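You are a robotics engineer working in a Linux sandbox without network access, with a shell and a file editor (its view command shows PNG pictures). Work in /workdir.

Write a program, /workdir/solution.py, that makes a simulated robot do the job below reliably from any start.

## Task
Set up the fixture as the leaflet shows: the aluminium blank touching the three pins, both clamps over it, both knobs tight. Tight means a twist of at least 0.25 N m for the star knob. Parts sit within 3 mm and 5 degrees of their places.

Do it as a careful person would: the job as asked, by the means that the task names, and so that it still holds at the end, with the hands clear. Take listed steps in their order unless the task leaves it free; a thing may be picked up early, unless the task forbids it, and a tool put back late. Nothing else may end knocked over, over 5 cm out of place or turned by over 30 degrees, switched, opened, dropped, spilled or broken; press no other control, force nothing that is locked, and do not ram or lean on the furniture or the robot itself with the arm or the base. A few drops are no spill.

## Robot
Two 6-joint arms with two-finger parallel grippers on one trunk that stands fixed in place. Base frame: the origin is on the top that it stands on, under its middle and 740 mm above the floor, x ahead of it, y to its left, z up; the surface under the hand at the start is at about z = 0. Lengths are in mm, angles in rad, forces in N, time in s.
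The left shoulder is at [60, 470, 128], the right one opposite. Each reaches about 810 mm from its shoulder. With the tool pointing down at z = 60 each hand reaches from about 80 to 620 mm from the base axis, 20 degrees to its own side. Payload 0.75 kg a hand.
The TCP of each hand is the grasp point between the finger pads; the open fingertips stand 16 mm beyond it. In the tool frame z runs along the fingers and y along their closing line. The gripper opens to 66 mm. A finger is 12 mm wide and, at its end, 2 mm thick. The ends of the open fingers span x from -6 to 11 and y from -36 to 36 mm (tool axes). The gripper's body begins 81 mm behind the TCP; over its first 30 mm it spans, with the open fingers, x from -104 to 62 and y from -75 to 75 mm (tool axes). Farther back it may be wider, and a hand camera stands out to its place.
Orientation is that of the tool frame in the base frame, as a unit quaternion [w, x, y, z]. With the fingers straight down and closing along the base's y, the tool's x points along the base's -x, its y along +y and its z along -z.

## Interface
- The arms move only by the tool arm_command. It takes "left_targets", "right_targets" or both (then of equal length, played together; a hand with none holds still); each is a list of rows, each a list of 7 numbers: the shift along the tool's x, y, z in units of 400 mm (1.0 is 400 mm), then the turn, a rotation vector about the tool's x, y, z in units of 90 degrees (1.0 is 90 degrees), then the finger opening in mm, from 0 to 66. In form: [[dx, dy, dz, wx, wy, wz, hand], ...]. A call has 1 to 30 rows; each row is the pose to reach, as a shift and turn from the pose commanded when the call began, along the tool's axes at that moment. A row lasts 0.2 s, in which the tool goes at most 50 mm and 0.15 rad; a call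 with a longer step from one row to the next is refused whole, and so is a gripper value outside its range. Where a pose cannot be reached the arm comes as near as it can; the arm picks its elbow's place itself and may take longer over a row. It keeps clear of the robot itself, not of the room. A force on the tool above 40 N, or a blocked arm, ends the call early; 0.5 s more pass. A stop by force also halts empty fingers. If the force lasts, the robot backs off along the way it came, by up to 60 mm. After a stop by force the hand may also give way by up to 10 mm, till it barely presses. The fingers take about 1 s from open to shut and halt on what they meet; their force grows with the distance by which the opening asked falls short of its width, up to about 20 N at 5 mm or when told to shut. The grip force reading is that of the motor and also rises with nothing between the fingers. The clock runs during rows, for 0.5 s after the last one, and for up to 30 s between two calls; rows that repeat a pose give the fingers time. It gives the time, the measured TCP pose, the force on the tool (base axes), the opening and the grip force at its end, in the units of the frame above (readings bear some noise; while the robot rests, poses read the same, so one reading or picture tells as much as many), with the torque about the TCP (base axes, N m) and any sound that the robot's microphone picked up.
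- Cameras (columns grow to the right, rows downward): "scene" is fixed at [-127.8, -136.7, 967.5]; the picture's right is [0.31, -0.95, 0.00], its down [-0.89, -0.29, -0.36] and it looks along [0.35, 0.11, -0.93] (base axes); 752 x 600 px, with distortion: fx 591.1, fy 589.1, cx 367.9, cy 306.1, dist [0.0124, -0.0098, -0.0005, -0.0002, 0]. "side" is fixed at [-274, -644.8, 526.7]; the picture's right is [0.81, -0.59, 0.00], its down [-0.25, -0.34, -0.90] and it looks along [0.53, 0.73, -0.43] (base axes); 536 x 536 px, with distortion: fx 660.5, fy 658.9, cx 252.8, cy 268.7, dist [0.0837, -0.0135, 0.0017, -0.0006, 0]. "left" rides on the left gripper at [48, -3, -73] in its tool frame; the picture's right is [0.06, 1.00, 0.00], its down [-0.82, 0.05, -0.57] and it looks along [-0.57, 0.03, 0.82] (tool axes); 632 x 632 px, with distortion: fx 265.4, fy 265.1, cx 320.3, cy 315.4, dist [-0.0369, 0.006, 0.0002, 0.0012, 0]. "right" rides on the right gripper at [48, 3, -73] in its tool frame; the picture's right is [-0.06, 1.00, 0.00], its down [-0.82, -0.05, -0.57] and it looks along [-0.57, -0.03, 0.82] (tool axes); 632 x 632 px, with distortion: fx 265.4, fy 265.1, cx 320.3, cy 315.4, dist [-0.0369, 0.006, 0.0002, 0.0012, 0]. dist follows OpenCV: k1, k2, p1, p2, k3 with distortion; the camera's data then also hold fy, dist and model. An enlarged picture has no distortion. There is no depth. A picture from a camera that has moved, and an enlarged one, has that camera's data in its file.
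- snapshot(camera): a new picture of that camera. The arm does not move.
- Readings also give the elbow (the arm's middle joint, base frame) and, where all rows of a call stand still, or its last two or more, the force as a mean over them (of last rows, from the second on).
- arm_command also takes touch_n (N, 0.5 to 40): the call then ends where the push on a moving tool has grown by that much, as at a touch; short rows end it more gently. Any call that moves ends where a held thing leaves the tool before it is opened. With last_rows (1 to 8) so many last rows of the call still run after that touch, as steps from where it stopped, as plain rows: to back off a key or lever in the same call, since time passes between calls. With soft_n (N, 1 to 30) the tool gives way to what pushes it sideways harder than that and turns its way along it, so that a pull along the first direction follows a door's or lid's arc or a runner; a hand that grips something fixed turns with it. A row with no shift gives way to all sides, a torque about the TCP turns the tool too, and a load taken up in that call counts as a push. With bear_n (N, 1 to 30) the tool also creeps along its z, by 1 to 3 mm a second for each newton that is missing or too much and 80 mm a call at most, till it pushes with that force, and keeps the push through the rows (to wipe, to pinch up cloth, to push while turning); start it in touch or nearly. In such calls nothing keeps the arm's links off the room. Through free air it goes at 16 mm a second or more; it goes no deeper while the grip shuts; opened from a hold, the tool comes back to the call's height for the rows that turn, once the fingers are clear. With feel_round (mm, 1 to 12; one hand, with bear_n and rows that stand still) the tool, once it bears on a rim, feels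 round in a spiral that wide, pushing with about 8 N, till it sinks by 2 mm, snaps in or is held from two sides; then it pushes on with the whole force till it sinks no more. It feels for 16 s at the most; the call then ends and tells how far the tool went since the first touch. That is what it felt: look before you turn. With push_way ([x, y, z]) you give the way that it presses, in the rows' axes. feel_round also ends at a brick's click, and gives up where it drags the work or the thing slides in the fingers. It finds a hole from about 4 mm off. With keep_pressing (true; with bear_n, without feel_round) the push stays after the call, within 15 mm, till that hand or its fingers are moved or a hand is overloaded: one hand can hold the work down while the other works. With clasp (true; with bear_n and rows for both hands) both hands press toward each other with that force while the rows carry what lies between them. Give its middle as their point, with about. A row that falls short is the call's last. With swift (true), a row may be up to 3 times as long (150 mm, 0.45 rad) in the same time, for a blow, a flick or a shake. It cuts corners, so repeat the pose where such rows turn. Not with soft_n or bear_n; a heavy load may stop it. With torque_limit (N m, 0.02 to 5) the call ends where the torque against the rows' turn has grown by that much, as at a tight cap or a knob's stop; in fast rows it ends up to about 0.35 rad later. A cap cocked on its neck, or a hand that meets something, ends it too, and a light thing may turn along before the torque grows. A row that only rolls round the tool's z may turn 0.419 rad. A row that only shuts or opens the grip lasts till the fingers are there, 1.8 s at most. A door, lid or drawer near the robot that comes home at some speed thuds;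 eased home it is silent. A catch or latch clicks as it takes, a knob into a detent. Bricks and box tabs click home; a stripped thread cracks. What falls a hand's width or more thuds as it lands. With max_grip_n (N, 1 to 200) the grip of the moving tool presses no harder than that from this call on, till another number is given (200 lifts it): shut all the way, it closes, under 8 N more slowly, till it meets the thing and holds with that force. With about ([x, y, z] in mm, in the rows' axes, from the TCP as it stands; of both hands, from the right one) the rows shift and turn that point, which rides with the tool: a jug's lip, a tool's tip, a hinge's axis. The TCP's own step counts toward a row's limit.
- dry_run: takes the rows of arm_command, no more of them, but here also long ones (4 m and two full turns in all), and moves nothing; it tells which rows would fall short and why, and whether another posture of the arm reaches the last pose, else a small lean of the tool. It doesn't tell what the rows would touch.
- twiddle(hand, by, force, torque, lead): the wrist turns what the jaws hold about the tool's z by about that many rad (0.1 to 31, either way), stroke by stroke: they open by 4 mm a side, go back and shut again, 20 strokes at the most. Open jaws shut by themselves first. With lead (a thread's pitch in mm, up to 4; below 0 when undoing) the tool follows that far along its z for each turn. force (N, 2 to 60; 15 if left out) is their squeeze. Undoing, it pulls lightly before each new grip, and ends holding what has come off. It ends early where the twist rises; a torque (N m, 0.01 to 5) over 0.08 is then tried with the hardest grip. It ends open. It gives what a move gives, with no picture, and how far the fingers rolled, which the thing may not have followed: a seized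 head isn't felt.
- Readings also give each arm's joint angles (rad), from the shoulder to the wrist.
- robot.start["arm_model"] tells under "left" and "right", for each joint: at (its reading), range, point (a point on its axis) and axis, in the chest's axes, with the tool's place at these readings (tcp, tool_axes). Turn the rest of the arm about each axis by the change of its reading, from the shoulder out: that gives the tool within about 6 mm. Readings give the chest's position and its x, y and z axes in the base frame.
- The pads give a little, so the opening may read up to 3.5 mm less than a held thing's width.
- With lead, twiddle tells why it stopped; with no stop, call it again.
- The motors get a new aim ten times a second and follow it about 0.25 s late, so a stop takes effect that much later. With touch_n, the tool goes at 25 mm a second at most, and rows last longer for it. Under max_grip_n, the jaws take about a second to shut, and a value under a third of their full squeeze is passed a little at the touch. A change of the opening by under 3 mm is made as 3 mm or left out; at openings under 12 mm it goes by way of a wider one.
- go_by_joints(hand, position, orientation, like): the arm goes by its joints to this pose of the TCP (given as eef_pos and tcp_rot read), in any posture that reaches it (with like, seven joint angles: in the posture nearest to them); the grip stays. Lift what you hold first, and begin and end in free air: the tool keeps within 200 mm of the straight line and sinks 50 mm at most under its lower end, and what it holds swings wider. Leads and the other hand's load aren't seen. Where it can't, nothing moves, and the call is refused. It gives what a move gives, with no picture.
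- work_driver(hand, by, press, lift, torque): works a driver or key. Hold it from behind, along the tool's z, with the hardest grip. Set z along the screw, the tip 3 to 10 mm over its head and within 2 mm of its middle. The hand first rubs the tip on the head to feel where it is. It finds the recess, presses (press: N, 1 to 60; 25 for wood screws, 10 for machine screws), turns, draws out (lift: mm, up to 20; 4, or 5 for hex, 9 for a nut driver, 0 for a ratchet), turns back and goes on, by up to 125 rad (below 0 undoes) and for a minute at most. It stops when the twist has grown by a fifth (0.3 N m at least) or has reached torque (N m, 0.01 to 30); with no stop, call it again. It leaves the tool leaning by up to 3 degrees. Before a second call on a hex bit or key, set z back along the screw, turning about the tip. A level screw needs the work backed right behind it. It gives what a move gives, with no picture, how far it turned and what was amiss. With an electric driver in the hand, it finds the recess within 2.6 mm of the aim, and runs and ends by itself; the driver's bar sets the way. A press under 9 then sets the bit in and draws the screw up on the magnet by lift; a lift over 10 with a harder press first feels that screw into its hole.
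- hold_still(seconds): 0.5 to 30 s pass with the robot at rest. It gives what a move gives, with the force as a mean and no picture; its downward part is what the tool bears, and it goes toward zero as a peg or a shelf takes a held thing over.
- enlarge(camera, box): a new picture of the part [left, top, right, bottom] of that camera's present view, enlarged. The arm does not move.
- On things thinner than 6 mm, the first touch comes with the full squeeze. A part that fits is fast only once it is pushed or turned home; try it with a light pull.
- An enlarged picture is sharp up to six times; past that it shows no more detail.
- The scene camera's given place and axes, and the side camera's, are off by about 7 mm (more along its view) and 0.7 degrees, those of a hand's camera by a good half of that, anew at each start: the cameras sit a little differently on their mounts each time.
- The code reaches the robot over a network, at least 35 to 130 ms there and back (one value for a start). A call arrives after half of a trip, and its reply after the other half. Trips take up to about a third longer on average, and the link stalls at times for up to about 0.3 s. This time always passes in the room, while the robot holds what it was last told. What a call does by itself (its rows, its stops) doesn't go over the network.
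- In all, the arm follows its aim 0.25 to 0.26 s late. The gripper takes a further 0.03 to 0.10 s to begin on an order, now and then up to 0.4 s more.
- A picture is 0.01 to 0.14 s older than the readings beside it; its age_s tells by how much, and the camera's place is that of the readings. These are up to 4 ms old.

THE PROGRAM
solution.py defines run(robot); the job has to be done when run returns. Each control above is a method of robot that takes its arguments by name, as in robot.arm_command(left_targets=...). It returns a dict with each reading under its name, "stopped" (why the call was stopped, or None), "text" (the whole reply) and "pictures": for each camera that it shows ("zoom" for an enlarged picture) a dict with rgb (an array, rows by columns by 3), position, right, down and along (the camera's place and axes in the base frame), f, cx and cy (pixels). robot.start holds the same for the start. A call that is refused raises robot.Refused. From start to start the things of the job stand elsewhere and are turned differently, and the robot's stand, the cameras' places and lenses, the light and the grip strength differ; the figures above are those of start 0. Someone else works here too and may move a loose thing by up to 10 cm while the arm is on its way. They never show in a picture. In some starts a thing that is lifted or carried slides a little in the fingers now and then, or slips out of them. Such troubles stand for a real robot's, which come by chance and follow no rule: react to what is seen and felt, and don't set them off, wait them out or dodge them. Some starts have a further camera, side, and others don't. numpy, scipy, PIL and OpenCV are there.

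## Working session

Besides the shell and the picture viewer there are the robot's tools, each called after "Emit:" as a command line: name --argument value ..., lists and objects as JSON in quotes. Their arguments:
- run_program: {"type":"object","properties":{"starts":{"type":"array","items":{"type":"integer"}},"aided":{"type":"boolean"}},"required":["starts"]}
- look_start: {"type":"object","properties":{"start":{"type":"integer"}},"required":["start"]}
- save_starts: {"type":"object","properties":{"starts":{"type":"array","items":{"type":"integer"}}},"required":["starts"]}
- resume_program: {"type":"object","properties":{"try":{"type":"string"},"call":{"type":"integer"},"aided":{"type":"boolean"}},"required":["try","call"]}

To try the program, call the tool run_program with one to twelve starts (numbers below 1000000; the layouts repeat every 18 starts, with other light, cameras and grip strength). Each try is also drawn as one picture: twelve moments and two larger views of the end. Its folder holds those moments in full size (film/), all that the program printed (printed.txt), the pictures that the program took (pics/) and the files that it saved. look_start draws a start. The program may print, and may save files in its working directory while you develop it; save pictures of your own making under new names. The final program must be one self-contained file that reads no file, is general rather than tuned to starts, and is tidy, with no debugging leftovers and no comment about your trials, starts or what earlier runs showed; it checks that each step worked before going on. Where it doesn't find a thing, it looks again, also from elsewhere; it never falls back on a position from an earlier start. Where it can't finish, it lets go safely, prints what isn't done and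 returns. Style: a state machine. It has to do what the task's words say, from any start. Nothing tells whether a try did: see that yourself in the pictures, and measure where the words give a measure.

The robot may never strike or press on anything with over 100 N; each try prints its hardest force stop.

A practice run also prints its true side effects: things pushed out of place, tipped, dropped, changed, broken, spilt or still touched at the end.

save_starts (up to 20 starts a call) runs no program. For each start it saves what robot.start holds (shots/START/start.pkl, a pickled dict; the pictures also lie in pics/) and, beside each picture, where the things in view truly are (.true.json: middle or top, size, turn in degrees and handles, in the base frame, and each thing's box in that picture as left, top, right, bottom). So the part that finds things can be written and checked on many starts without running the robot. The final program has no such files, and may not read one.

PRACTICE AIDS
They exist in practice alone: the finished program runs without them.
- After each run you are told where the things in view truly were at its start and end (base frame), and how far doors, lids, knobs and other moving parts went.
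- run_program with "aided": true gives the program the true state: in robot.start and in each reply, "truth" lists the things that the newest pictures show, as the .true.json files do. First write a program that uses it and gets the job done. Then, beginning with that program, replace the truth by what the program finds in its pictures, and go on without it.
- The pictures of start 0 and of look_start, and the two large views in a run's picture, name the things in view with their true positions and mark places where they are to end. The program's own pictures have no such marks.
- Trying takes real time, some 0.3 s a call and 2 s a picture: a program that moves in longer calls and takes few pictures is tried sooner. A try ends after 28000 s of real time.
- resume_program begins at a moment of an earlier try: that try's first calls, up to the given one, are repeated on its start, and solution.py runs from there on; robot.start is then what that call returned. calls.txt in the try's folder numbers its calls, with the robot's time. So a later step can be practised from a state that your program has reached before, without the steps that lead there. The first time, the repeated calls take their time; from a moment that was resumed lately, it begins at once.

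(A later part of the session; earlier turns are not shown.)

```bash
cd /workdir && cat src/30_view.py src/40_arm.py
```

```text
# ---------------------------------------------------------------- pictures

class View:
    """A picture and its camera. `hidden` marks the pixels that known things cover."""

    def __init__(self, picture, camera=None):
        self.picture, self.rgb = picture, np.asarray(picture["rgb"], np.float32)
        self.focal = np.array([picture["f"], picture.get("fy", picture["f"])])
        self.centre = np.array([picture["cx"], picture["cy"]])
        self.dist = np.array(picture.get("dist", np.zeros(5)), float)
        self.matrix = np.array([[self.focal[0], 0, self.centre[0]], [0, self.focal[1], self.centre[1]], [0, 0, 1]])
        self.camera = stated_camera(picture) if camera is None else camera
        self.hidden = np.zeros(self.rgb.shape[:2], np.uint8)

    def project(self, points):
        local = carry(inverse(self.camera), points)
        x, y = np.moveaxis(local[..., :2] / np.maximum(local[..., 2:], 1), -1, 0)
        k1, k2, p1, p2, k3 = self.dist
        r = np.minimum(x * x + y * y, 3.0)
        gain = 1 + r * (k1 + r * (k2 + r * k3))
        bent = [x * gain + 2 * p1 * x * y + p2 * (r + 2 * x * x), y * gain + p1 * (r + 2 * y * y) + 2 * p2 * x * y]
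        return np.stack(bent, -1) * self.focal + self.centre

    def ground(self, pixel, z):
        """Where the pixel's ray comes down to height z; far off if it never does."""
        flat = cv2.undistortPoints(np.array([[pixel]], float), self.matrix, self.dist).ravel()
        ray = self.camera[:3, :3] @ [*flat, 1]
        return self.camera[:3, 3] + ray * (self.camera[2, 3] - z) / max(-ray[2], 0.01)

    def eye(self, T):
        """The camera's place in the frame T."""
        return carry(inverse(T), self.camera[:3, 3])

    def scale(self, point):
        """Pixels to the mm at that point."""
        return self.focal[0] / max(carry(inverse(self.camera), point)[2], 20)

    def silhouette(self, solid, T):
        return solid.paint(np.zeros_like(self.hidden), self.project(carry(T, solid.corners)), self.eye(T))

    def hide(self, solid, T, margin=0.8):
        size = 2 * math.ceil(margin * self.scale(T[:3, 3])) + 1
        self.hidden |= cv2.dilate(self.silhouette(solid, T), np.ones((size, size), np.uint8))

    def tones(self):
        """How much lighter, warmer and greener than the blue table each pixel is, as logarithms."""
        shades = np.log(cv2.GaussianBlur(self.rgb, (0, 0), 0.6) + 6) @ np.float32([LIGHT, WARM, GREEN]).T
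        sample = shades[::4, ::4].reshape(-1, 3)
        sample = sample[sample[:, 0] > min(math.log(60), np.percentile(sample[:, 0], 70))]
        table = np.median(sample[sample[:, 1] <= np.percentile(sample[:, 1], 20)], 0)
        for _ in range(3):
            misses = np.abs((sample - table) / (0.5, 0.1, 0.08)).max(1)
            table = np.median(sample[misses <= max(1, misses.min())], 0)
        return np.moveaxis(shades - table, -1, 0)

    def colours(self, pixels):
        """The colours at an array of pixels of shape (rows, columns, 2); NaN where nothing is seen."""
        pixels = np.clip(pixels, -1e4, 1e4).astype(np.float32)
        rgb = cv2.remap(self.rgb, pixels, None, cv2.INTER_LINEAR, borderMode=cv2.BORDER_REPLICATE)
        rgb[cv2.remap(self.hidden, pixels, None, cv2.INTER_NEAREST, borderValue=1) > 0] = np.nan
        return rgb

    def chart(self, centre, half, z):
        """The picture as seen from straight above on the plane at height z, a pixel to the mm."""
        x, y = np.meshgrid(centre[0] + np.arange(-half, half + 1.0), centre[1] + np.arange(-half, half + 1.0))
        return self.colours(self.project(np.stack([x, y, np.full_like(x, z)], -1)))


def stated_camera(picture):
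    axes = np.array([picture["right"], picture["down"], picture["along"]]).T
    return pose(picture["position"], Rotation.from_matrix(axes).as_matrix())


class Sighting:
    """Where a thing was seen, the share of its edges that showed there, and the pose's weight matrix."""

    def __init__(self, T, score, weight, count):
        self.pose, self.score, self.weight, self.count = T, score, weight, count

    def matched(self):
        return self.score * self.count


def outline(view, kind, T):
    """The part's edges that the view should show: points, tangents and colour weights."""
    eye, spacing = view.eye(T), max(1.0, 3 / view.scale(T[:3, 3]))
    points, tangents = kind.shown.contour(eye, spacing)
    pixels, normals = edge_pixels(view, T, points, tangents)
    beyond = (pixels + 2.5 * normals).astype(np.float32)[None]
    outer = cv2.remap(view.silhouette(kind.shown, T), beyond, None, cv2.INTER_NEAREST)[0] == 0
    pieces = [(points[outer], tangents[outer], kind.colour)]
    pieces += [(*along_loop(loop, spacing), drop) for loop, drop in kind.rims
               if unit(eye - loop.mean(0)) @ unit(np.cross(loop[1] - loop[0], loop[0] - loop[-1])) > 0.5]
    return [np.concatenate(column) for column in zip(*[(p, t, np.tile(c, (len(p), 1))) for p, t, c in pieces])]


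def edge_pixels(view, T, points, tangents):
    """The pixels of edge points, and the edges' outward normals in the picture."""
    pixels = view.project(carry(T, points))
    along = unit(view.project(carry(T, points + 0.05 * tangents)) - pixels)
    return pixels, along[:, ::-1] * [-1, 1]


def seek_edges(view, pixels, normals, colours, reach):
    """How far along its normal each edge lies from where it was expected, and how strong it is."""
    step = max(0.5, reach / 8)
    count = math.ceil(reach / step) + 1
    offsets = np.arange(-count - 2, count + 3) * step
    lines = pixels[:, None] + normals[:, None] * offsets[:, None]
    aside = normals[:, None, ::-1] * [-1, 1]
    profile = sum((view.colours(lines + k * aside) * colours[:, None]).sum(-1) for k in (-1, 0, 1)) / 3
    seen = np.isfinite(profile[:, count:count + 5]).all(1)
    drop = np.nan_to_num(profile[:, :-4] + profile[:, 1:-3] - profile[:, 3:-1] - profile[:, 4:]) / 2
    offsets = offsets[2:-2]
    inner = drop[:, 1:-1]
    peaks = inner * (inner >= drop[:, :-2]) * (inner >= drop[:, 2:])
    best = np.argmax(peaks * np.exp(-0.7 * (offsets[1:-1] / reach) ** 2), 1)
    rows = np.arange(len(best))
    before, peak, after = drop[rows, best], drop[rows, best + 1], drop[rows, best + 2]
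    shift = 0.5 * (before - after) / np.minimum(before - 2 * peak + after, -1e-6)
    return offsets[best + 1] + step * np.clip(shift, -1, 1), peaks[rows, best] * seen, seen


def fit(view, kind, start, sigma, reaches=(3, 1.5, 0.8, 0.5), pivot=(0, 0, 0), edges=outline):
    """Moves the thing's model onto its edges. Its pose about the pivot is expected within sigma of start."""
    T, score, stiffness, count, pivot = start, 0.0, np.zeros((6, 6)), 0, pose(pivot)
    pull = np.diag(1 / np.asarray(sigma) ** 2)
    for reach in reaches:
        points, tangents, colours = edges(view, kind, T)
        if len(points) < 12:
            return Sighting(T, 0.0, stiffness, 0)
        scale = view.scale(T[:3, 3])
        reach = max(1.5, reach * scale)
        pixels, normals = edge_pixels(view, T, points, tangents)
        offsets, strengths, seen = seek_edges(view, pixels, normals, colours, reach)
        count = int(seen.sum())
        if count < 12:
            return Sighting(T, 0.0, stiffness, count)
        places = carry(T, points)
        slope = np.stack([((view.project(places + 0.01 * axis) - pixels) * normals).sum(1) / 0.01
                          for axis in (X, Y, Z)], 1)
        jacobian = np.c_[slope, np.cross(places - (T @ pivot)[:3, 3], slope)]
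        trust = np.clip((strengths - 2.5) / 8, 0, 1) / (0.6 + 0.2 * scale) ** 2
        home, step = step_between(T @ pivot, start @ pivot), np.zeros(6)
        for width in (1.0, 0.7, 0.5, 0.35, 0.3):
            misses = offsets - jacobian @ step
            weights = trust / (1 + (misses / (width * reach)) ** 2) ** 2
            stiffness = jacobian.T @ (jacobian * weights[:, None])
            step = np.linalg.solve(stiffness + pull, jacobian.T @ (weights * offsets) + pull @ home)
        T = moved(T @ pivot, step) @ inverse(pivot)
        near = np.abs(offsets - jacobian @ step) < max(0.8, 0.4 * scale)
        score = float((near & (strengths > 4)).sum() / count)
    return Sighting(T, score, stiffness, count)
# ---------------------------------------------------------------- the arms

JOINTS = [0, 1, 3, 4, 5, 6]                         # the readings that belong to a real joint
PLAY = np.array([3.3, 2.8, 2.0, 1.5, 0.8, 3.0]) / 1000      # most of what friction keeps an unloaded joint back
STILL = np.array([0.7, 0.5, 0.7, 2.0, 1.0, 4.0]) / 1000     # smaller turns are left out
SAG = 3.8e-5                                        # how far a joint gives, for each mm of its lever to the wrist
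FAST, CARRYING, CAREFUL, SLOW = 40.0, 16.0, 12.0, 2.5       # paces, in mm a row


class Trouble(Exception):
    """Something did not go as planned."""


class Stopped(Trouble):
    """A move was cut short."""


class Chain:
    """The kinematics of an arm. `offsets` are the calibrated errors of its joint readings."""

    def __init__(self, start, side):
        model = start["arm_model"][side]
        chest = pose(start["chest position"], np.array(start["chest axes"]).T)
        self.zero, self.limits = np.array(model["at"])[JOINTS], np.array(model["range"])[JOINTS]
        self.points = carry(chest, np.array(model["point"])[JOINTS])
        self.axes = unit(np.array(model["axis"])[JOINTS] @ chest[:3, :3].T)
        self.home = chest @ pose(model["tcp"], Rotation.from_matrix(np.array(model["tool_axes"]).T).as_matrix())
        self.shoulder, elbow, self.wrist = self.points[[1, 2, 4]]
        self.upper, self.fore = elbow - self.shoulder, self.wrist - elbow
        for k, outward in ((3, self.fore), (5, self.home[:3, 2])):      # both arms are to roll the same way round
            if self.axes[k] @ outward < 0:
                self.axes[k], self.zero[k], self.limits[k] = -self.axes[k], -self.zero[k], -self.limits[k, ::-1]
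        self.offsets = np.zeros(6)

    def links(self, q):
        """How each link has moved from where the model has it."""
        frames = [np.eye(4)]
        for point, axis, angle in zip(self.points, self.axes, q + self.offsets - self.zero):
            rotation = turn(axis * angle)
            frames.append(frames[-1] @ pose(point - rotation @ point, rotation))
        return frames[1:]

    def forward(self, q):
        return self.links(q)[-1] @ self.home

    def twists(self, q, point):
        """The step that each joint's turn gives to a pose at that point, as columns."""
        links = self.links(q)
        axes = np.array([T[:3, :3] @ axis for T, axis in zip(links, self.axes)])
        points = np.array([carry(T, p) for T, p in zip(links, self.points)])
        return np.c_[np.cross(axes, point - points), axes].T

    def backward(self, T):
        """The joint angles for a tool pose, elbow up, and the mm of reach that are to spare."""
        change = T @ inverse(self.home)
        out = carry(change, self.wrist) - self.shoulder
        upper, fore, axes = length(self.upper), length(self.fore), self.axes
        bend = math.acos(np.clip((out @ out - upper ** 2 - fore ** 2) / (2 * upper * fore), -1, 0.999))
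        angles = np.zeros(6)
        angles[0] = angle_about(axes[0], self.upper + self.fore, out)
        angles[2] = bend - angle_about(axes[2], self.upper, self.fore)
        base, elbow = turn(axes[0] * angles[0]), turn(axes[2] * angles[2])
        angles[1] = angle_about(axes[1], self.upper + elbow @ self.fore, base.T @ out)
        rest = (base @ turn(axes[1] * angles[1]) @ elbow).T @ change[:3, :3]
        angles[4] = angle_between(axes[3], rest @ axes[5]) - angle_between(axes[3], axes[5])
        pitch = turn(axes[4] * angles[4])
        angles[3] = angle_about(axes[3], pitch @ axes[5], rest @ axes[5])
        angles[5] = angle_about(axes[5], axes[4], (turn(axes[3] * angles[3]) @ pitch).T @ rest @ axes[4])
        return wrap(angles + self.zero - self.offsets), upper + fore - length(out)

    def room(self, q):
        """The least angle that any joint is from its stop."""
        return min((q - self.limits[:, 0]).min(), (self.limits[:, 1] - q).min())

    def outward(self, T):
        """The level way from the shoulder to the wrist, with the tool at T."""
        return (carry(T @ inverse(self.home), self.wrist) - self.shoulder) * [1, 1, 0]

    def path(self, q, goals, pace):
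        """Joint angles that take the TCP along straight lines from where q has it through the goals."""
        path = [q]
        for goal in goals:
            q = path[-1]
            start, end = self.forward(q), self.backward(goal)[0]
            shift = goal[:3, 3] - start[:3, 3]
            count = math.ceil(max(length(shift) / pace, np.abs(end - q).max() / min(0.11, pace / 50), 1))
            for share in np.arange(1, count + 1) / count:
                between = q + share * (end - q)
                step = self.backward(pose(start[:3, 3] + share * shift, self.forward(between)[:3, :3]))[0]
                path.append(between + wrap(step - between))
        return path[1:]


class Arm:
    """An arm with its gripper and camera. `slack` is the side of its play at which each joint stands."""

    def __init__(self, robot, side):
        self.robot, self.side, self.chain = robot, side, Chain(robot.start, side)
        self.slack, self.opening, self.strain = np.zeros(6), OPEN, 0.0
        self.read(robot.start)
        self.mount = inverse(self.tool) @ stated_camera(robot.start["pictures"][side])
        self.sign = np.sign(self.chain.shoulder[1])
        self.parking = pose(self.chain.shoulder * [1, 1, 0] + [220, 0, 280], down(0))

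    def read(self, reply):
        w, x, y, z = reply[self.side + "_tcp_rot"]
        read = pose(reply[self.side + "_eef_pos"], Rotation.from_quat([x, y, z, w]).as_matrix())
        self.q = self.chain.backward(read)[0] + self.chain.offsets
        self.width, self.force = reply[self.side + "_grip_width"], np.array(reply[self.side + "_force"])
        self.twist = reply[self.side + "_moment"][2]

    @property
    def tool(self):
        return self.chain.forward(self.q)

    def go(self, *goals, pace=FAST):
        """Moves along straight lines through the goals."""
        self.follow(self.chain.path(self.q, goals, pace))

    def aim(self, goal, tip):
        """The goal for a tip that rides with the tool, with a turn too small to matter left out."""
        if length(step_between(self.tool, goal)[3:]) > 0.7 * DEG:
            return goal
        return shifted(self.tool, carry(goal, tip) - carry(self.tool, tip))

    def settle(self, goal, tip=PINCH, within=0.5):
        """Creeps up on the goal until the tip is there, to a finer measure sideways than in height."""
        for slack in within * np.array([1, 1, 1, 1.2, 1.4, 1.6, 1.8, 2.0]):
            miss = step_between(self.tool, self.aim(goal, tip))
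            if length(miss[:2]) < slack and abs(miss[2]) < 2.5 * slack and length(miss[3:]) < 2 * slack * DEG:
                break
            self.go(self.aim(goal, tip), pace=CAREFUL)

    def press(self, goal, tip=PINCH, lag=6.0):
        """Lowers the tip to the goal in short steps, till it is there or bears on something.

        The arm gives like a spring, so it bears the harder the more it lags. Returns the height that is left.
        """
        def left():
            return (carry(self.tool, tip) - carry(goal, tip))[2]

        self.strain = 0.0
        for _ in range(40):
            before, push = left(), self.force[2] - 2.5
            if before < 0.5 or self.strain > lag + (4 if push > 2 else 10) or (self.strain >= lag and push > 0.8 * lag):
                break
            step = min(4.0, max(before, 1.5), max(lag + 1 - self.strain, 1.5))
            self.go(self.aim(up(goal, before - step), tip), pace=SLOW)
            self.strain = max(0.0, self.strain + step - 1.25 * (before - left()))
        return left()

    def ease(self):
        """Takes back most of the lag that `press` has left, without moving."""
        if self.strain > 2:
            self.send([self.q] + [self.chain.backward(up(self.tool, self.strain - 1))[0]] * 2)
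        self.strain = 0.0

    def roll(self, angle, pace=0.4, **options):
        """Turns the last joint alone."""
        way = math.copysign(1, angle)
        angle += (way - self.slack[5]) * PLAY[5]
        self.slack[5] = way
        shares = np.linspace(0, 1, math.ceil(abs(angle) / pace) + 1)
        self.send([self.q + np.eye(6)[5] * angle * share for share in [*shares, 1]], **options)

    def follow(self, path):
        """Runs through joint angles, with each command ahead of its joint by the sag and the play."""
        way = np.where(np.abs(np.array(path) - self.q).max(0) > STILL, self.slack, 0)
        reached, commands = self.q, [self.command(self.q, self.slack)]
        for q in path:
            moving = np.abs(q - reached) > STILL
            way, reached = np.where(moving, np.sign(q - reached), way), np.where(moving, q, reached)
            command = self.command(reached, way)
            step = step_between(self.chain.forward(commands[-1]), self.chain.forward(command))
            count = math.ceil(max(length(step[:3]) / 47, length(step[3:]) / 0.14, 1))
            commands += list(np.linspace(commands[-1], command, count + 1)[1:])
        commands += [commands[-1]] * 2
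        self.slack = way
        for first in range(0, len(commands) - 1, 30):
            self.send(commands[first:first + 31])

    def command(self, q, slack):
        sag = SAG * self.chain.twists(q, carry(self.chain.links(q)[3], self.chain.wrist))[2]
        return q + sag + slack * (PLAY + 0.28 * np.abs(sag))

    def rows(self, commands):
        """The rows that lead from the first of these joint angles through the others."""
        poses = [self.chain.forward(q - self.chain.offsets) for q in commands]
        rows, last = [], np.zeros(3)
        for step in (inverse(poses[0]) @ T for T in poses[1:]):
            vector = turn_vector(step[:3, :3])
            last = min(vector, vector - 2 * math.pi * unit(vector), key=lambda other: length(other - last))
            rows.append(np.r_[step[:3, 3] / 400, last / (90 * DEG), self.opening].tolist())
        return {self.side + "_targets": rows}

    def send(self, commands, **options):
        reply = self.robot.arm_command(**self.rows(commands), **options)
        self.read(reply)
        if reply["stopped"]:
            self.slack, self.strain = np.zeros(6), 0.0
            raise Stopped(reply["stopped"])

    def reaches(self, goal):
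        """Whether the robot itself agrees that the tool can come down to the goal, once the other arm is parked."""
        over, there = (self.chain.backward(T)[0] for T in (up(goal, 30), goal))
        text = self.robot.dry_run(**self.rows([*np.linspace(self.q, over, 7), there]))["text"]
        return "fall short" not in text or "the other arm" in text

    def grip(self, opening):
        self.opening = float(opening)
        self.send([self.q] * 4)


class Shot:
    """A hand camera's picture with the readings it was taken at, so that it follows later calibration."""

    def __init__(self, arm):
        self.arm, self.q, self.width = arm, arm.q, arm.width
        self.picture = arm.robot.snapshot(camera=arm.side)["pictures"][arm.side]

    @property
    def tool(self):
        return self.arm.chain.forward(self.q)

    def view(self, covers=(), margin=0.8):
        """The view, with the fingers and the given solids hidden."""
        view = View(self.picture, self.tool @ self.arm.mount)
        for solid, T in [(fingers(self.width), self.tool), *covers]:
            view.hide(solid, T, margin)
        return view
```

```bash
cd /workdir && cat src/50_plate.py src/55_rig.py src/60_terrain.py src/65_plan.py
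```

```text
# ---------------------------------------------------------------- finding the plate

def hole_spots(view):
    """The places, at the plate's height, of dark round spots with an even rim."""
    centre, half = view.camera[:2, 3], 330
    chart = np.log(view.chart(centre, half, PLATE_HEIGHT).mean(2) + 6)
    seen = cv2.erode(np.isfinite(chart).astype(np.uint8), np.ones((17, 17))) > 0
    chart = np.nan_to_num(chart)
    y, x = np.mgrid[-10:11, -10:11]
    radius, bearing = np.hypot(x, y), np.arctan2(y, x)

    def mean_over(mask):
        return cv2.filter2D(chart, -1, mask / mask.sum())

    arcs = np.array([mean_over((abs(radius - 8.3) < 1.3) & (np.cos(bearing - k * math.pi / 4) > 0.9))
                     for k in range(8)])
    depth = (arcs.min(0) - mean_over(radius < 3.8) - 0.35 * np.ptp(arcs, axis=0)) * seen
    depth = cv2.GaussianBlur(depth, (0, 0), 1.5)
    rows, columns = np.nonzero((depth == cv2.dilate(depth, np.ones((15, 15)))) & (depth > 0.08))
    return np.c_[columns, rows] + centre - half


def grow_grid(spots, first, second):
    """The spots that lie on the square grid through two neighbours, and their cells."""
    u = second - first
    grid = np.array([[u[0], -u[1], first[0]], [u[1], u[0], first[1]], [0, 0, 1]])
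    for reach in (1, 1, 2, 2, 3, 5, 5):
        places = cv2.perspectiveTransform(spots[None], np.linalg.pinv(grid))[0]
        cells = np.round(places)
        on = (np.abs(places - cells).max(1) < (0.2 if reach < 3 else 0.1)) & (np.abs(cells).max(1) <= reach)
        if on.sum() >= 4 and np.linalg.matrix_rank(cells[on] - cells[on][0]) == 2:
            flat = np.linalg.lstsq(np.c_[cells[on], np.ones(on.sum())], spots[on], rcond=None)[0]
            slanted = cv2.findHomography(cells[on], spots[on])[0] if on.sum() >= 8 else None
            grid = np.r_[flat.T, [Z]] if slanted is None else slanted
    return spots[on], np.c_[30 * cells[on], np.zeros(on.sum())]


def label_match(view, T):
    """How many more of the white labels show than are missing, with the plate at T."""
    patch = np.array([[x, y, 0] for x in range(-5, 6) for y in range(-5, 6)])
    ground = view.colours(view.project(carry(T, HOLES + 15 * X))[None]).mean(-1)
    shades = view.colours(view.project(carry(T, LABELS[:, None] + patch))).mean(-1)
    shades, ground = shades[np.isfinite(shades).all(1)], ground[np.isfinite(ground)]
    if not len(shades) or not len(ground):
        return 0.0
    dull, bright = np.percentile((shades + 6) / (np.median(ground) + 6), [15, 95], axis=1)
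    return np.where((bright > 2.0) & (dull < 1.65), 1, -0.3).sum()


def find_plate(view):
    """The plate's pose, from its grid of holes and its labels; None if they are not plain."""
    spots = hole_spots(view)
    gaps = length(spots[:, None] - spots)
    grids = [grow_grid(spots, spots[i], spots[j]) for i in np.argsort(-(abs(gaps - 36) < 16).sum(1))[:8]
             for j in np.nonzero(abs(gaps[i] - 30) < 6)[0][:2]]
    spots, cells = max(grids, key=lambda grid: len(grid[0]), default=((), ()))
    if len(spots) < 7 or np.linalg.matrix_rank(cells - cells[0]) < 2:
        return None
    pixels = view.project(np.c_[spots, np.full(len(spots), PLATE_HEIGHT)])
    _, spin, place = cv2.solvePnP(cells, pixels, view.matrix, view.dist, flags=cv2.SOLVEPNP_SQPNP)
    grid = view.camera @ pose(place.ravel(), turn(spin))
    guesses = []
    for i, j, quarter in itertools.product(range(-5, 5), range(-5, 5), range(4)):
        shift = level(30 * i + 15, 30 * j + 15, 0, quarter * math.pi / 2)
        strays = (length(cells[:, None] - carry(shift, HOLES)).min(1) > 1).sum()
        if strays < 2:
            guesses.append((label_match(view, grid @ shift) - strays, grid @ shift))
    guesses.sort(key=lambda guess: -guess[0])
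    if not guesses or guesses[0][0] < 2 or any(guesses[0][0] - other[0] < 1 for other in guesses[1:]):
        return None
    return guesses[0][1] if guesses[0][1][2, 2] > 0.97 else None
# ---------------------------------------------------------------- calibration

def finger_edges(view, solid, T):
    points, tangents = solid.contour(view.eye(T), 1.0)
    tips = points[:, 2] > -20
    return points[tips], tangents[tips], np.tile(DARK, (tips.sum(), 1))


def lever(offset):
    """Takes a step of a pose to the step of another that is fixed to it at this offset."""
    result = np.eye(6)
    result[:3, 3:] = np.cross(np.eye(3), offset).T
    return result


class Rig:
    """A Kalman filter over the joint offsets and camera mounts of both arms and the plate's pose."""

    PLATE_UNKNOWN = spread(100, 0.1, 0.05, 100) ** 2

    def __init__(self, arms):
        self.arms, self.plate = arms, None
        arm_spread = np.r_[np.array([1.2, 1.2, 1.2, 3, 1.5, 1.5]) * DEG, spread(3.5, 3.5, 0.45, 0.45)]
        self.covariance = np.diag(np.r_[np.tile(arm_spread, 2) ** 2, self.PLATE_UNKNOWN])

    def slope(self, arm, point):
        """How a pose that the arm's camera sees at the point changes with the filter's state."""
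        first, tool = 12 * self.arms.index(arm), arm.tool
        slope = np.zeros((6, 30))
        slope[:, first:first + 6] = arm.chain.twists(arm.q, point)
        slope[:, first + 6:first + 12] = lever(point - carry(tool, arm.mount[:3, 3])) @ np.kron(np.eye(2), tool[:3, :3])
        return slope

    def update(self, slope, miss, weight, noise):
        weight = np.linalg.solve(np.eye(6) + weight @ noise, weight)
        self.covariance = np.linalg.inv(np.linalg.inv(self.covariance) + slope.T @ weight @ slope)
        change = -self.covariance @ slope.T @ weight @ miss
        for arm, (offsets, step) in zip(self.arms, change[:24].reshape(2, 2, 6)):
            arm.chain.offsets += offsets
            arm.mount = moved(arm.mount, step)
        if self.plate is not None:
            self.plate = moved(self.plate, change[24:])

    def see_fingers(self, arm, picture):
        """Learns the camera's place on the gripper from the open fingertips, if they show well."""
        bare = View(picture, arm.tool @ arm.mount)
        seen = fit(bare, fingers(arm.width), arm.tool, spread(4, 4, 0.5, 0.5), (8, 5, 3, 1.5, 0.8, 0.5),
                   edges=finger_edges)
        if seen.score < 0.85:
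            return False
        slope = self.slope(arm, arm.tool[:3, 3])
        slope[:, :6] = slope[:, 12:18] = 0
        self.update(slope, step_between(arm.tool, seen.pose), seen.weight, np.diag(spread(0.3, 0.5, 1, 1) ** 2))
        return True

    def forget_plate(self, T):
        self.plate = level(*T[:2, 3], PLATE_HEIGHT, yaw_of(T))
        self.covariance[24:], self.covariance[:, 24:] = 0, 0
        self.covariance[24:, 24:] = np.diag(self.PLATE_UNKNOWN)

    def see_plate(self, arm, seen):
        """Takes in a sighting of the plate. One that lies far off means that the plate has been moved."""
        place = seen.pose[:3, 3]
        slope = self.slope(arm, place)
        slope[:, 24:] = -np.eye(6)
        arm_noise = lever(place - arm.tool[:3, 3]) * spread(0.5, 0.5, 0.2, 0.1)
        noise = arm_noise @ arm_noise.T
        expected = slope @ self.covariance @ slope.T + noise + np.linalg.inv(seen.weight + np.eye(6) / 1e4)
        miss = None if self.plate is None else step_between(self.plate, seen.pose)
        if miss is None or miss @ np.linalg.solve(expected, miss) > 50:
            self.forget_plate(seen.pose)
        self.update(slope, step_between(self.plate, seen.pose), seen.weight, noise)
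# ---------------------------------------------------------------- what is in the way

CELL = 2.0
MAP_CORNER = np.array([-160.0, -720.0])
MAP_PLACES = np.stack(np.meshgrid(np.arange(470), np.arange(720), indexing="ij"), -1) * CELL + MAP_CORNER
CLUTTER_HEIGHT = 38.0                               # assumed for whatever is not the bare table
LEAFLET_ZONE, LEAFLET_SLOPE, LEAFLET_HEIGHT = 400.0, 2.0, 270.0
POST = ((55, 45), (46, 70), (34, 110), (26, 600))   # the radius and height of each tier
ARM_BASE = ((105, 20), (65, 80), (48, 170))
RADII = np.array([-4, -2, 0, 2, 4, 7, 10, 15, 22])  # the clearances that are told apart
NOTHING = -100.0


def disc(radius):
    size = 2 * round(radius / CELL) + 1
    return cv2.getStructuringElement(cv2.MORPH_ELLIPSE, (size, size))


def grown(heights, radius):
    return (cv2.dilate if radius > 0 else cv2.erode)(heights, disc(abs(radius)))


def cells(points):
    index = np.round((np.asarray(points)[..., :2] - MAP_CORNER) / CELL).astype(int)
    return tuple(np.moveaxis(np.clip(index, 0, np.array(MAP_PLACES.shape[:2]) - 1), -1, 0))


class Terrain:
    """Height maps of the table: `firm` has what is known, `loose` also whatever was not seen to be bare."""

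    def __init__(self, arms):
        self.clutter = np.ones(MAP_PLACES.shape[:2], bool)
        self.robot = np.full(self.clutter.shape, NOTHING, np.float32)
        for centre, tiers in [(np.zeros(2), POST)] + [(arm.chain.shoulder[:2], ARM_BASE) for arm in arms]:
            for radius, height in tiers:
                self.robot[length(MAP_PLACES - centre) < radius] = height
        self.build([])

    def see(self, view, known, around=None):
        """Clears what shows as bare table or as a known solid. Around a place, a close view also adds clutter."""
        bare = is_table(*view.tones)
        for solid, T in known:
            bare |= cv2.dilate(view.silhouette(solid, T), disc(5 * view.scale(T[:3, 3]))) > 0
        shown = np.where(view.hidden > 0, 0, np.where(bare, 1, 2)).astype(np.uint8)
        places = np.dstack([MAP_PLACES, np.zeros(self.clutter.shape)])
        pixels = np.clip(view.project(places), -1e4, 1e4).astype(np.float32)
        shown = cv2.remap(shown, pixels, None, cv2.INTER_NEAREST)
        shown[unit(view.camera[:3, 3] - places)[..., 2] < 0.55] = 0
        if around is not None:
            shown[length(MAP_PLACES - around[:2]) > 90] = 0
            self.clutter |= cv2.morphologyEx((shown == 2).astype(np.uint8), cv2.MORPH_OPEN, disc(2)) > 0
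        self.clutter &= shown != 1

    def build(self, known):
        """Makes the maps, with a copy grown by each of the radii. Broad clutter at the back is a leaflet."""
        clutter = cv2.morphologyEx(self.clutter.astype(np.uint8), cv2.MORPH_OPEN, disc(2))
        back = clutter * (MAP_PLACES[..., 0] > LEAFLET_ZONE)
        self.leaflets = cv2.morphologyEx(back, cv2.MORPH_OPEN, np.ones((65, 65), np.uint8)) > 0
        rise = np.minimum(np.cumsum(self.leaflets, 0) * CELL * LEAFLET_SLOPE + 20, LEAFLET_HEIGHT)
        firm = np.maximum(self.robot, np.where(self.leaflets, rise, NOTHING)).astype(np.float32)
        for corners in (carry(T, piece) for solid, T in known for piece in solid.pieces):
            hull = cv2.convexHull(np.stack(cells(corners)[::-1], -1).astype(np.int32))
            firm = np.maximum(firm, cv2.fillConvexPoly(np.full_like(firm, NOTHING), hull, corners[:, 2].max()))
        loose = np.maximum(firm, np.where(clutter & ~self.leaflets, CLUTTER_HEIGHT, NOTHING)).astype(np.float32)
        self.firm, self.loose = (np.array([grown(heights, radius) for radius in RADII]) for heights in (firm, loose))
        self.space = CELL * cv2.distanceTransform((loose < 0).astype(np.uint8), cv2.DIST_L2, 5)

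    def height(self, place):
        return self.firm[RADII == 0][0][cells(place)]

    @staticmethod
    def clearance(maps, points):
        """How far each point is from anything on the maps; below 0, how deep it is in it."""
        return np.minimum(RADII[:, None], points[:, 2] - maps[(slice(None), *cells(points))]).max(0)
# ---------------------------------------------------------------- planning

MOST_TILT = 66 * DEG
HOVER = 17.0                                        # how high a load is carried over what is under it
RELAY_COST = 5.0                                    # of putting a part down to take it anew
SPOTS = np.array(list(itertools.product(range(110, 471, 20), range(-380, 381, 20))), float)
GRIPPER_POINTS = GRIPPER.frame(10)


@functools.cache
def hand_points(opening):
    """Points on the fingers and the gripper, and the distance that each is to keep beyond the bare minimum."""
    pads = oblong(-6, 11, -opening / 2 - 2, opening / 2 + 2, 16)
    points = np.r_[fingers(opening).frame(4), pads, GRIPPER_POINTS]
    return points, np.where(points[:, 2] < -55, 8.0, 0.0)


def lowest(T, opening):
    """The height of the hand's lowest point, with the tool at T."""
    return (hand_points(opening)[0] @ T[2, :3]).min() + T[2, 3]


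def leaning(T, opening):
    """The cost of the tool's lean; infinite if it is too much, or takes the hand down to the table."""
    points, margins = hand_points(opening)
    tilt = angle_between(T[:3, 2], -Z)
    if tilt > MOST_TILT or (points @ T[2, :3] + T[2, 3] - margins).min() < 0:
        return math.inf
    return 1.2 * (tilt / (30 * DEG)) ** 2


def off_floor(T, opening, floor):
    """The tool pose, a little higher if the fingertips would touch the floor."""
    return up(T, min(max(floor + 2.5 - lowest(T, opening), 0), 7))


def holds(kind, T):
    """The grips that can be laid on a part at T, as (grip, the part's spin, the slope of the closing line)."""
    for grip, spin in itertools.product(kind.grips, kind.spins):
        _, slant, steepness = grip.held[:3, :3] @ (T[2, :3] @ spin[:3, :3])
        if abs(slant) < 0.4 and -steepness > math.cos(MOST_TILT):
            yield grip, spin, slant


def stances(kind, now, spin, grip):
    """The ways to put a part down that the grip allows, as (cost of what is left to do, (rest, stance))."""
    choices = {rest: stance @ spin if rest == now else stance for rest, stance in kind.rests.items()
               if rest == now or kind.turnovers[rest] < kind.turnovers[now]}
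    costs = [3 * RELAY_COST * kind.turnovers[rest] + leaning(up(stance @ inverse(grip.held), 5), grip.release)
             for rest, stance in choices.items()]
    return cheapest(costs, choices.items())


def crowding(clearance):
    return 10 * math.exp(-clearance / 2.5) if clearance > 0 else 10 - max(2 * clearance, 0.2 * clearance - 8)


def stretch(arm, places):
    """A rough cost of working at these places with the arm."""
    distance = length(places - arm.chain.shoulder[:2])
    return np.exp((distance - 560) / 30) + np.exp((230 - distance) / 30)


class Planner:
    """Chooses poses and ways for the hands by their costs."""

    def __init__(self, arms, rig, terrain):
        self.arms, self.rig, self.terrain = arms, rig, terrain

    def floor(self, place):
        on_plate = (np.abs(carry(inverse(self.rig.plate), place)[:2]) < PLATE_HALF).all()
        return PLATE_HEIGHT if on_plate else 0.0

    def effort(self, arm, T, opening, rise=35.0):
        """How awkward it is to come down to the tool pose from `rise` above it; infinite if it cannot be."""
        lean = leaning(T, opening)
        if lean == math.inf:
            return math.inf
        q, spare = arm.chain.backward(up(T, rise))
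        if spare < 5 or arm.chain.room(q) < 0.12 or q[4] < 0.25:
            return math.inf
        points, margins = hand_points(opening)
        points = carry(T, points)
        firm, loose = ((Terrain.clearance(maps, points) - margins).min()
                       for maps in (self.terrain.firm, self.terrain.loose))
        if firm < -2:
            return math.inf
        return (lean + crowding(loose) + 10 * (firm < 0) + 2 * math.exp(-spare / 25)
                + 3 * math.exp((170 - length(arm.chain.outward(T))) / 30) + 0.4 * q[3] ** 2 + 0.3 * (q[5] / 2.5) ** 4)

    def viewpoint(self, arm, place, distance, roll):
        """A tool pose from which the camera looks down on the place, with about that roll."""
        aside = unit(np.cross(place - arm.chain.shoulder, Z))
        rotations = [turn(aside * tilt * DEG) @ down(yaw * DEG)
                     for tilt in (0, 15, 30, -15, -30) for yaw in range(0, 360, 20)]
        poses = [pose(place - rotation @ [30, 0, distance], rotation) for rotation in rotations]
        costs = [self.effort(arm, T, OPEN, 0) + 0.5 * abs(arm.chain.backward(T)[0][5] - roll) for T in poses]
        return next((T for _, T in cheapest(costs, poses)[:8] if arm.reaches(T)), None)

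    def seats(self, arm, step, grip, held):
        """The step's seats that the arm can take the part to, as (cost, seat), the best first."""
        costs, plate = [], self.rig.plate
        end_on = step.kind is PIN and angle_between(carry(inverse(held), arm.mount[:3, 3]), Z) < 18 * DEG
        for seat in step.seats:
            T = plate @ seat @ inverse(held)
            facing = T[:3, 0] @ (plate[:3, 3] - T[:3, 3]) / 80
            costs.append(self.effort(arm, T, grip.release, step.entry + HOVER) + 0.3 * (1 - facing) + 3 * end_on)
        return cheapest(costs, step.seats)

    def seat_costs(self, step):
        """The cost of seating the part, for each arm and each grip that can."""
        return {(arm, grip): cost for arm in self.arms for grip in step.kind.grips if grip.seats
                for cost, _ in self.seats(arm, step, grip, grip.held)[:1]}

    def outlook(self, step, rest, stance, receiver):
        """A function that gives the cost of going on with the part, once it is put down in that stance on a spot."""
        kind, seat = step.kind, self.rig.plate @ step.seats[0]
        if kind.turnovers[rest] < 1:
            return lambda spot: 0.2 * abs(wrap(yaw_of(spot @ stance) - yaw_of(seat), 2 * math.pi / len(step.seats)))
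        takes = [(T, grip.opening) for grip, spin, slant in holds(kind, stance) if abs(slant) < 0.1 and not grip.cost
                 and leaning(T := off_floor(stance @ spin @ inverse(grip.held), grip.opening, 0), grip.opening) < math.inf
                 and any(other != rest for _, (other, _) in stances(kind, rest, spin, grip))]
        return lambda spot: min([30.0] + [self.effort(receiver, spot @ T, opening) for T, opening in takes])

    def put_down(self, arm, step, grip, held, choices, receiver):
        """A free place on the table for the part, handy for the receiver; None if there is none."""
        merits = (np.maximum(step.kind.radius + 35 - self.terrain.space[cells(SPOTS)], 0) / 6
                  + stretch(receiver, SPOTS) + stretch(arm, SPOTS) / 4 + length(SPOTS - arm.tool[:2, 3]) / 500)
        free = [k for k in np.argsort(merits) if self.terrain.space[cells(SPOTS[k])] > step.kind.radius + 8]
        spots = [(merits[k], level(*SPOTS[k], 0, yaw * DEG)) for k in free[:48:2] for yaw in range(0, 360, 30)]
        for _, (rest, stance) in choices:
            outlook, tool = self.outlook(step, rest, stance, receiver), stance @ inverse(held)
            costs = [merit + self.effort(arm, up(spot @ tool, 5), grip.release) for merit, spot in spots]
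            costs = [cost if cost == math.inf else cost + outlook(spot) for cost, (_, spot) in zip(costs, spots)]
            for _, (_, spot) in cheapest(costs, spots)[:4]:
                if arm.reaches(spot @ tool):
                    return spot @ stance
        return None

    def grasp(self, step, find, shunned):
        """The best way to take the part, to its seat or else to a better place; None if there is none."""
        seating = self.seat_costs(step)
        if not seating:
            return None
        (seater, _), least = min(seating.items(), key=lambda item: item[1])
        ways, costs, turns_over = [], [], find.kind.turnovers[find.rest] >= 1
        for grip, spin, slant in holds(find.kind, find.pose):
            choices = stances(find.kind, find.rest, spin, grip)
            for arm, opening in itertools.product(self.arms, (grip.opening, grip.release)):
                plan = Plan(arm, grip, opening, find, spin, choices, arm if turns_over else seater)
                cost = (self.effort(arm, plan.goal, opening) + grip.cost + 2 * (opening < grip.opening)
                        + 10 * slant ** 2 + 4 * sum(map(plan.like, shunned)))
                ways += [(plan, [])] + [(plan, [choice]) for choice in choices]
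                costs += [cost + seating.get((arm, grip), math.inf)]
                costs += [cost + RELAY_COST + least + left for left, _ in choices]
        for _, (plan, choice) in cheapest(costs, ways)[:40]:
            arm, grip, plan.direct = plan.arm, plan.grip, not choice
            if arm.reaches(plan.goal) and (
                    plan.direct or self.put_down(arm, step, grip, grip.held, choice, plan.receiver) is not None):
                return plan
        return None

    def free_rolls(self, arm, T):
        """The least and the most roll that the hand can turn to from the tool pose."""
        q, ends = arm.chain.backward(T)[0], []
        for step in (-0.1, 0.1):
            roll = q[5]
            while self.effort(arm, arm.chain.forward(np.r_[q[:5], roll + step]), SCREWING.opening, 0) < math.inf:
                roll += step
            ends.append(roll)
        return ends

    def route(self, arm, goal, load):
        """The poses that lead to the goal. `load`, the points of what is held, goes low and round the clutter."""
        points, margins = hand_points(arm.opening or 30.0)
        points, margins = np.r_[points, load], np.r_[margins, np.zeros(len(load))]
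        chain, best = arm.chain, (math.inf, None)
        for cost, stops, height in self.detours(arm, goal):
            if cost > best[0]:
                break
            poses = [arm.tool] + [chain.forward(q) for q in chain.path(arm.q, [*stops, goal], 30.0)]
            poses = self.lifted(arm, poses, points, height, len(load) > 0) + [goal]
            for T, before in zip(poses, [arm.tool] + poses):
                (q, spare), placed = chain.backward(T), carry(T, points)
                clearance = (np.minimum(Terrain.clearance(self.terrain.loose, placed), placed[:, 2]) - margins).min()
                cost += (max(10 - clearance, 0) ** 2 + 3000 * max(0.05 - chain.room(q), 0) + 10 * max(-spare, 0)
                         + 2 * max(160 - length(chain.outward(T)), 0))
                if len(load):
                    cost += length((T - before)[:3, 3]) * placed[-len(load):, 2].min() / 250
            best = min(best, (cost, poses), key=lambda way: way[0])
        return best[1]

    @staticmethod
    def detours(arm, goal):
        """Ways to the goal, as (cost, stops on the way, least height), the cheapest first."""
        chain, start = arm.chain, arm.tool
        ends = [chain.backward(T)[0] for T in (start, goal)]
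        half = pose((start + goal)[:3, 3] / 2, chain.forward(np.mean(ends, 0))[:3, :3])
        aside = unit(np.cross((goal - start)[:3, 3], Z))
        outward = unit((half[:3, 3] - chain.shoulder) * [1, 1, 0] + 60 * X)
        hub = chain.backward(pose(chain.shoulder * [1, 1, 0] + 330 * outward + 150 * Z, down(0)))[0]
        ways = [(0, []), (30, [chain.forward(np.r_[hub[:5], q[5]]) for q in ends])]
        ways += [(abs(shift) / 20, [shifted(half, shift * aside)]) for shift in (-150, -100, -50, 50, 100, 150)]
        return sorted(((cost + height / 10, stops, height) for cost, stops in ways for height in (0, 130, 200)),
                      key=lambda way: way[0])

    def lifted(self, arm, poses, points, height, low):
        """The poses raised to the height, and by ramps over what lies on the table. If `low`, no higher than that."""
        tops = np.clip(self.terrain.loose[RADII == 15][0], 0, 80) + HOVER
        heights = np.array([(tops[cells(placed)] - placed[:, 2]).max() + T[2, 3]
                            for T in poses for placed in [carry(T, points)]])
        kept = [0, -1] if low else slice(None)
        heights[kept] = np.maximum(heights, [T[2, 3] for T in poses])[kept]
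        way = np.r_[0, np.cumsum(length(np.diff([T[:2, 3] for T in poses], axis=0)) + 5)]
        heights = np.maximum((heights - 0.7 * np.abs(way - way[:, None])).max(1), height)
        return [self.at_height(arm, T, z) for T, z in zip(poses, heights)]

    @staticmethod
    def at_height(arm, T, height):
        """The pose at that height, drawn in as far as it takes to reach it."""
        T = up(T, height - T[2, 3])
        return shifted(T, -1.2 * max(4 - arm.chain.backward(T)[1], 0) * unit(arm.chain.outward(T)))


class Plan:
    """A way to take a part. `goal` is the tool's pose; unless `direct`, the part is put down on the way."""

    def __init__(self, arm, grip, opening, find, spin, stances, receiver):
        self.arm, self.grip, self.opening = arm, grip, opening
        self.direct, self.stances, self.receiver = True, stances, receiver
        self.aim(find, spin)

    def aim(self, find, spin):
        self.part = find.pose @ spin
        self.goal = off_floor(self.part @ inverse(self.grip.held), self.opening, find.floor)

    def follow(self, find):
        """Keeps the grip, for the part as it is seen now."""
        self.aim(find, min(find.kind.spins, key=lambda spin: length(step_between(self.part, find.pose @ spin)[3:])))

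    def like(self, other):
        step = step_between(self.goal, other.goal)
        return self.arm is other.arm and length(step[:3]) < 25 and length(step[3:]) < 25 * DEG


def cheapest(costs, things):
    """The things of finite cost, as (cost, thing), the cheapest first."""
    return sorted(((cost, thing) for cost, thing in zip(costs, things) if cost < math.inf), key=lambda pair: pair[0])
```

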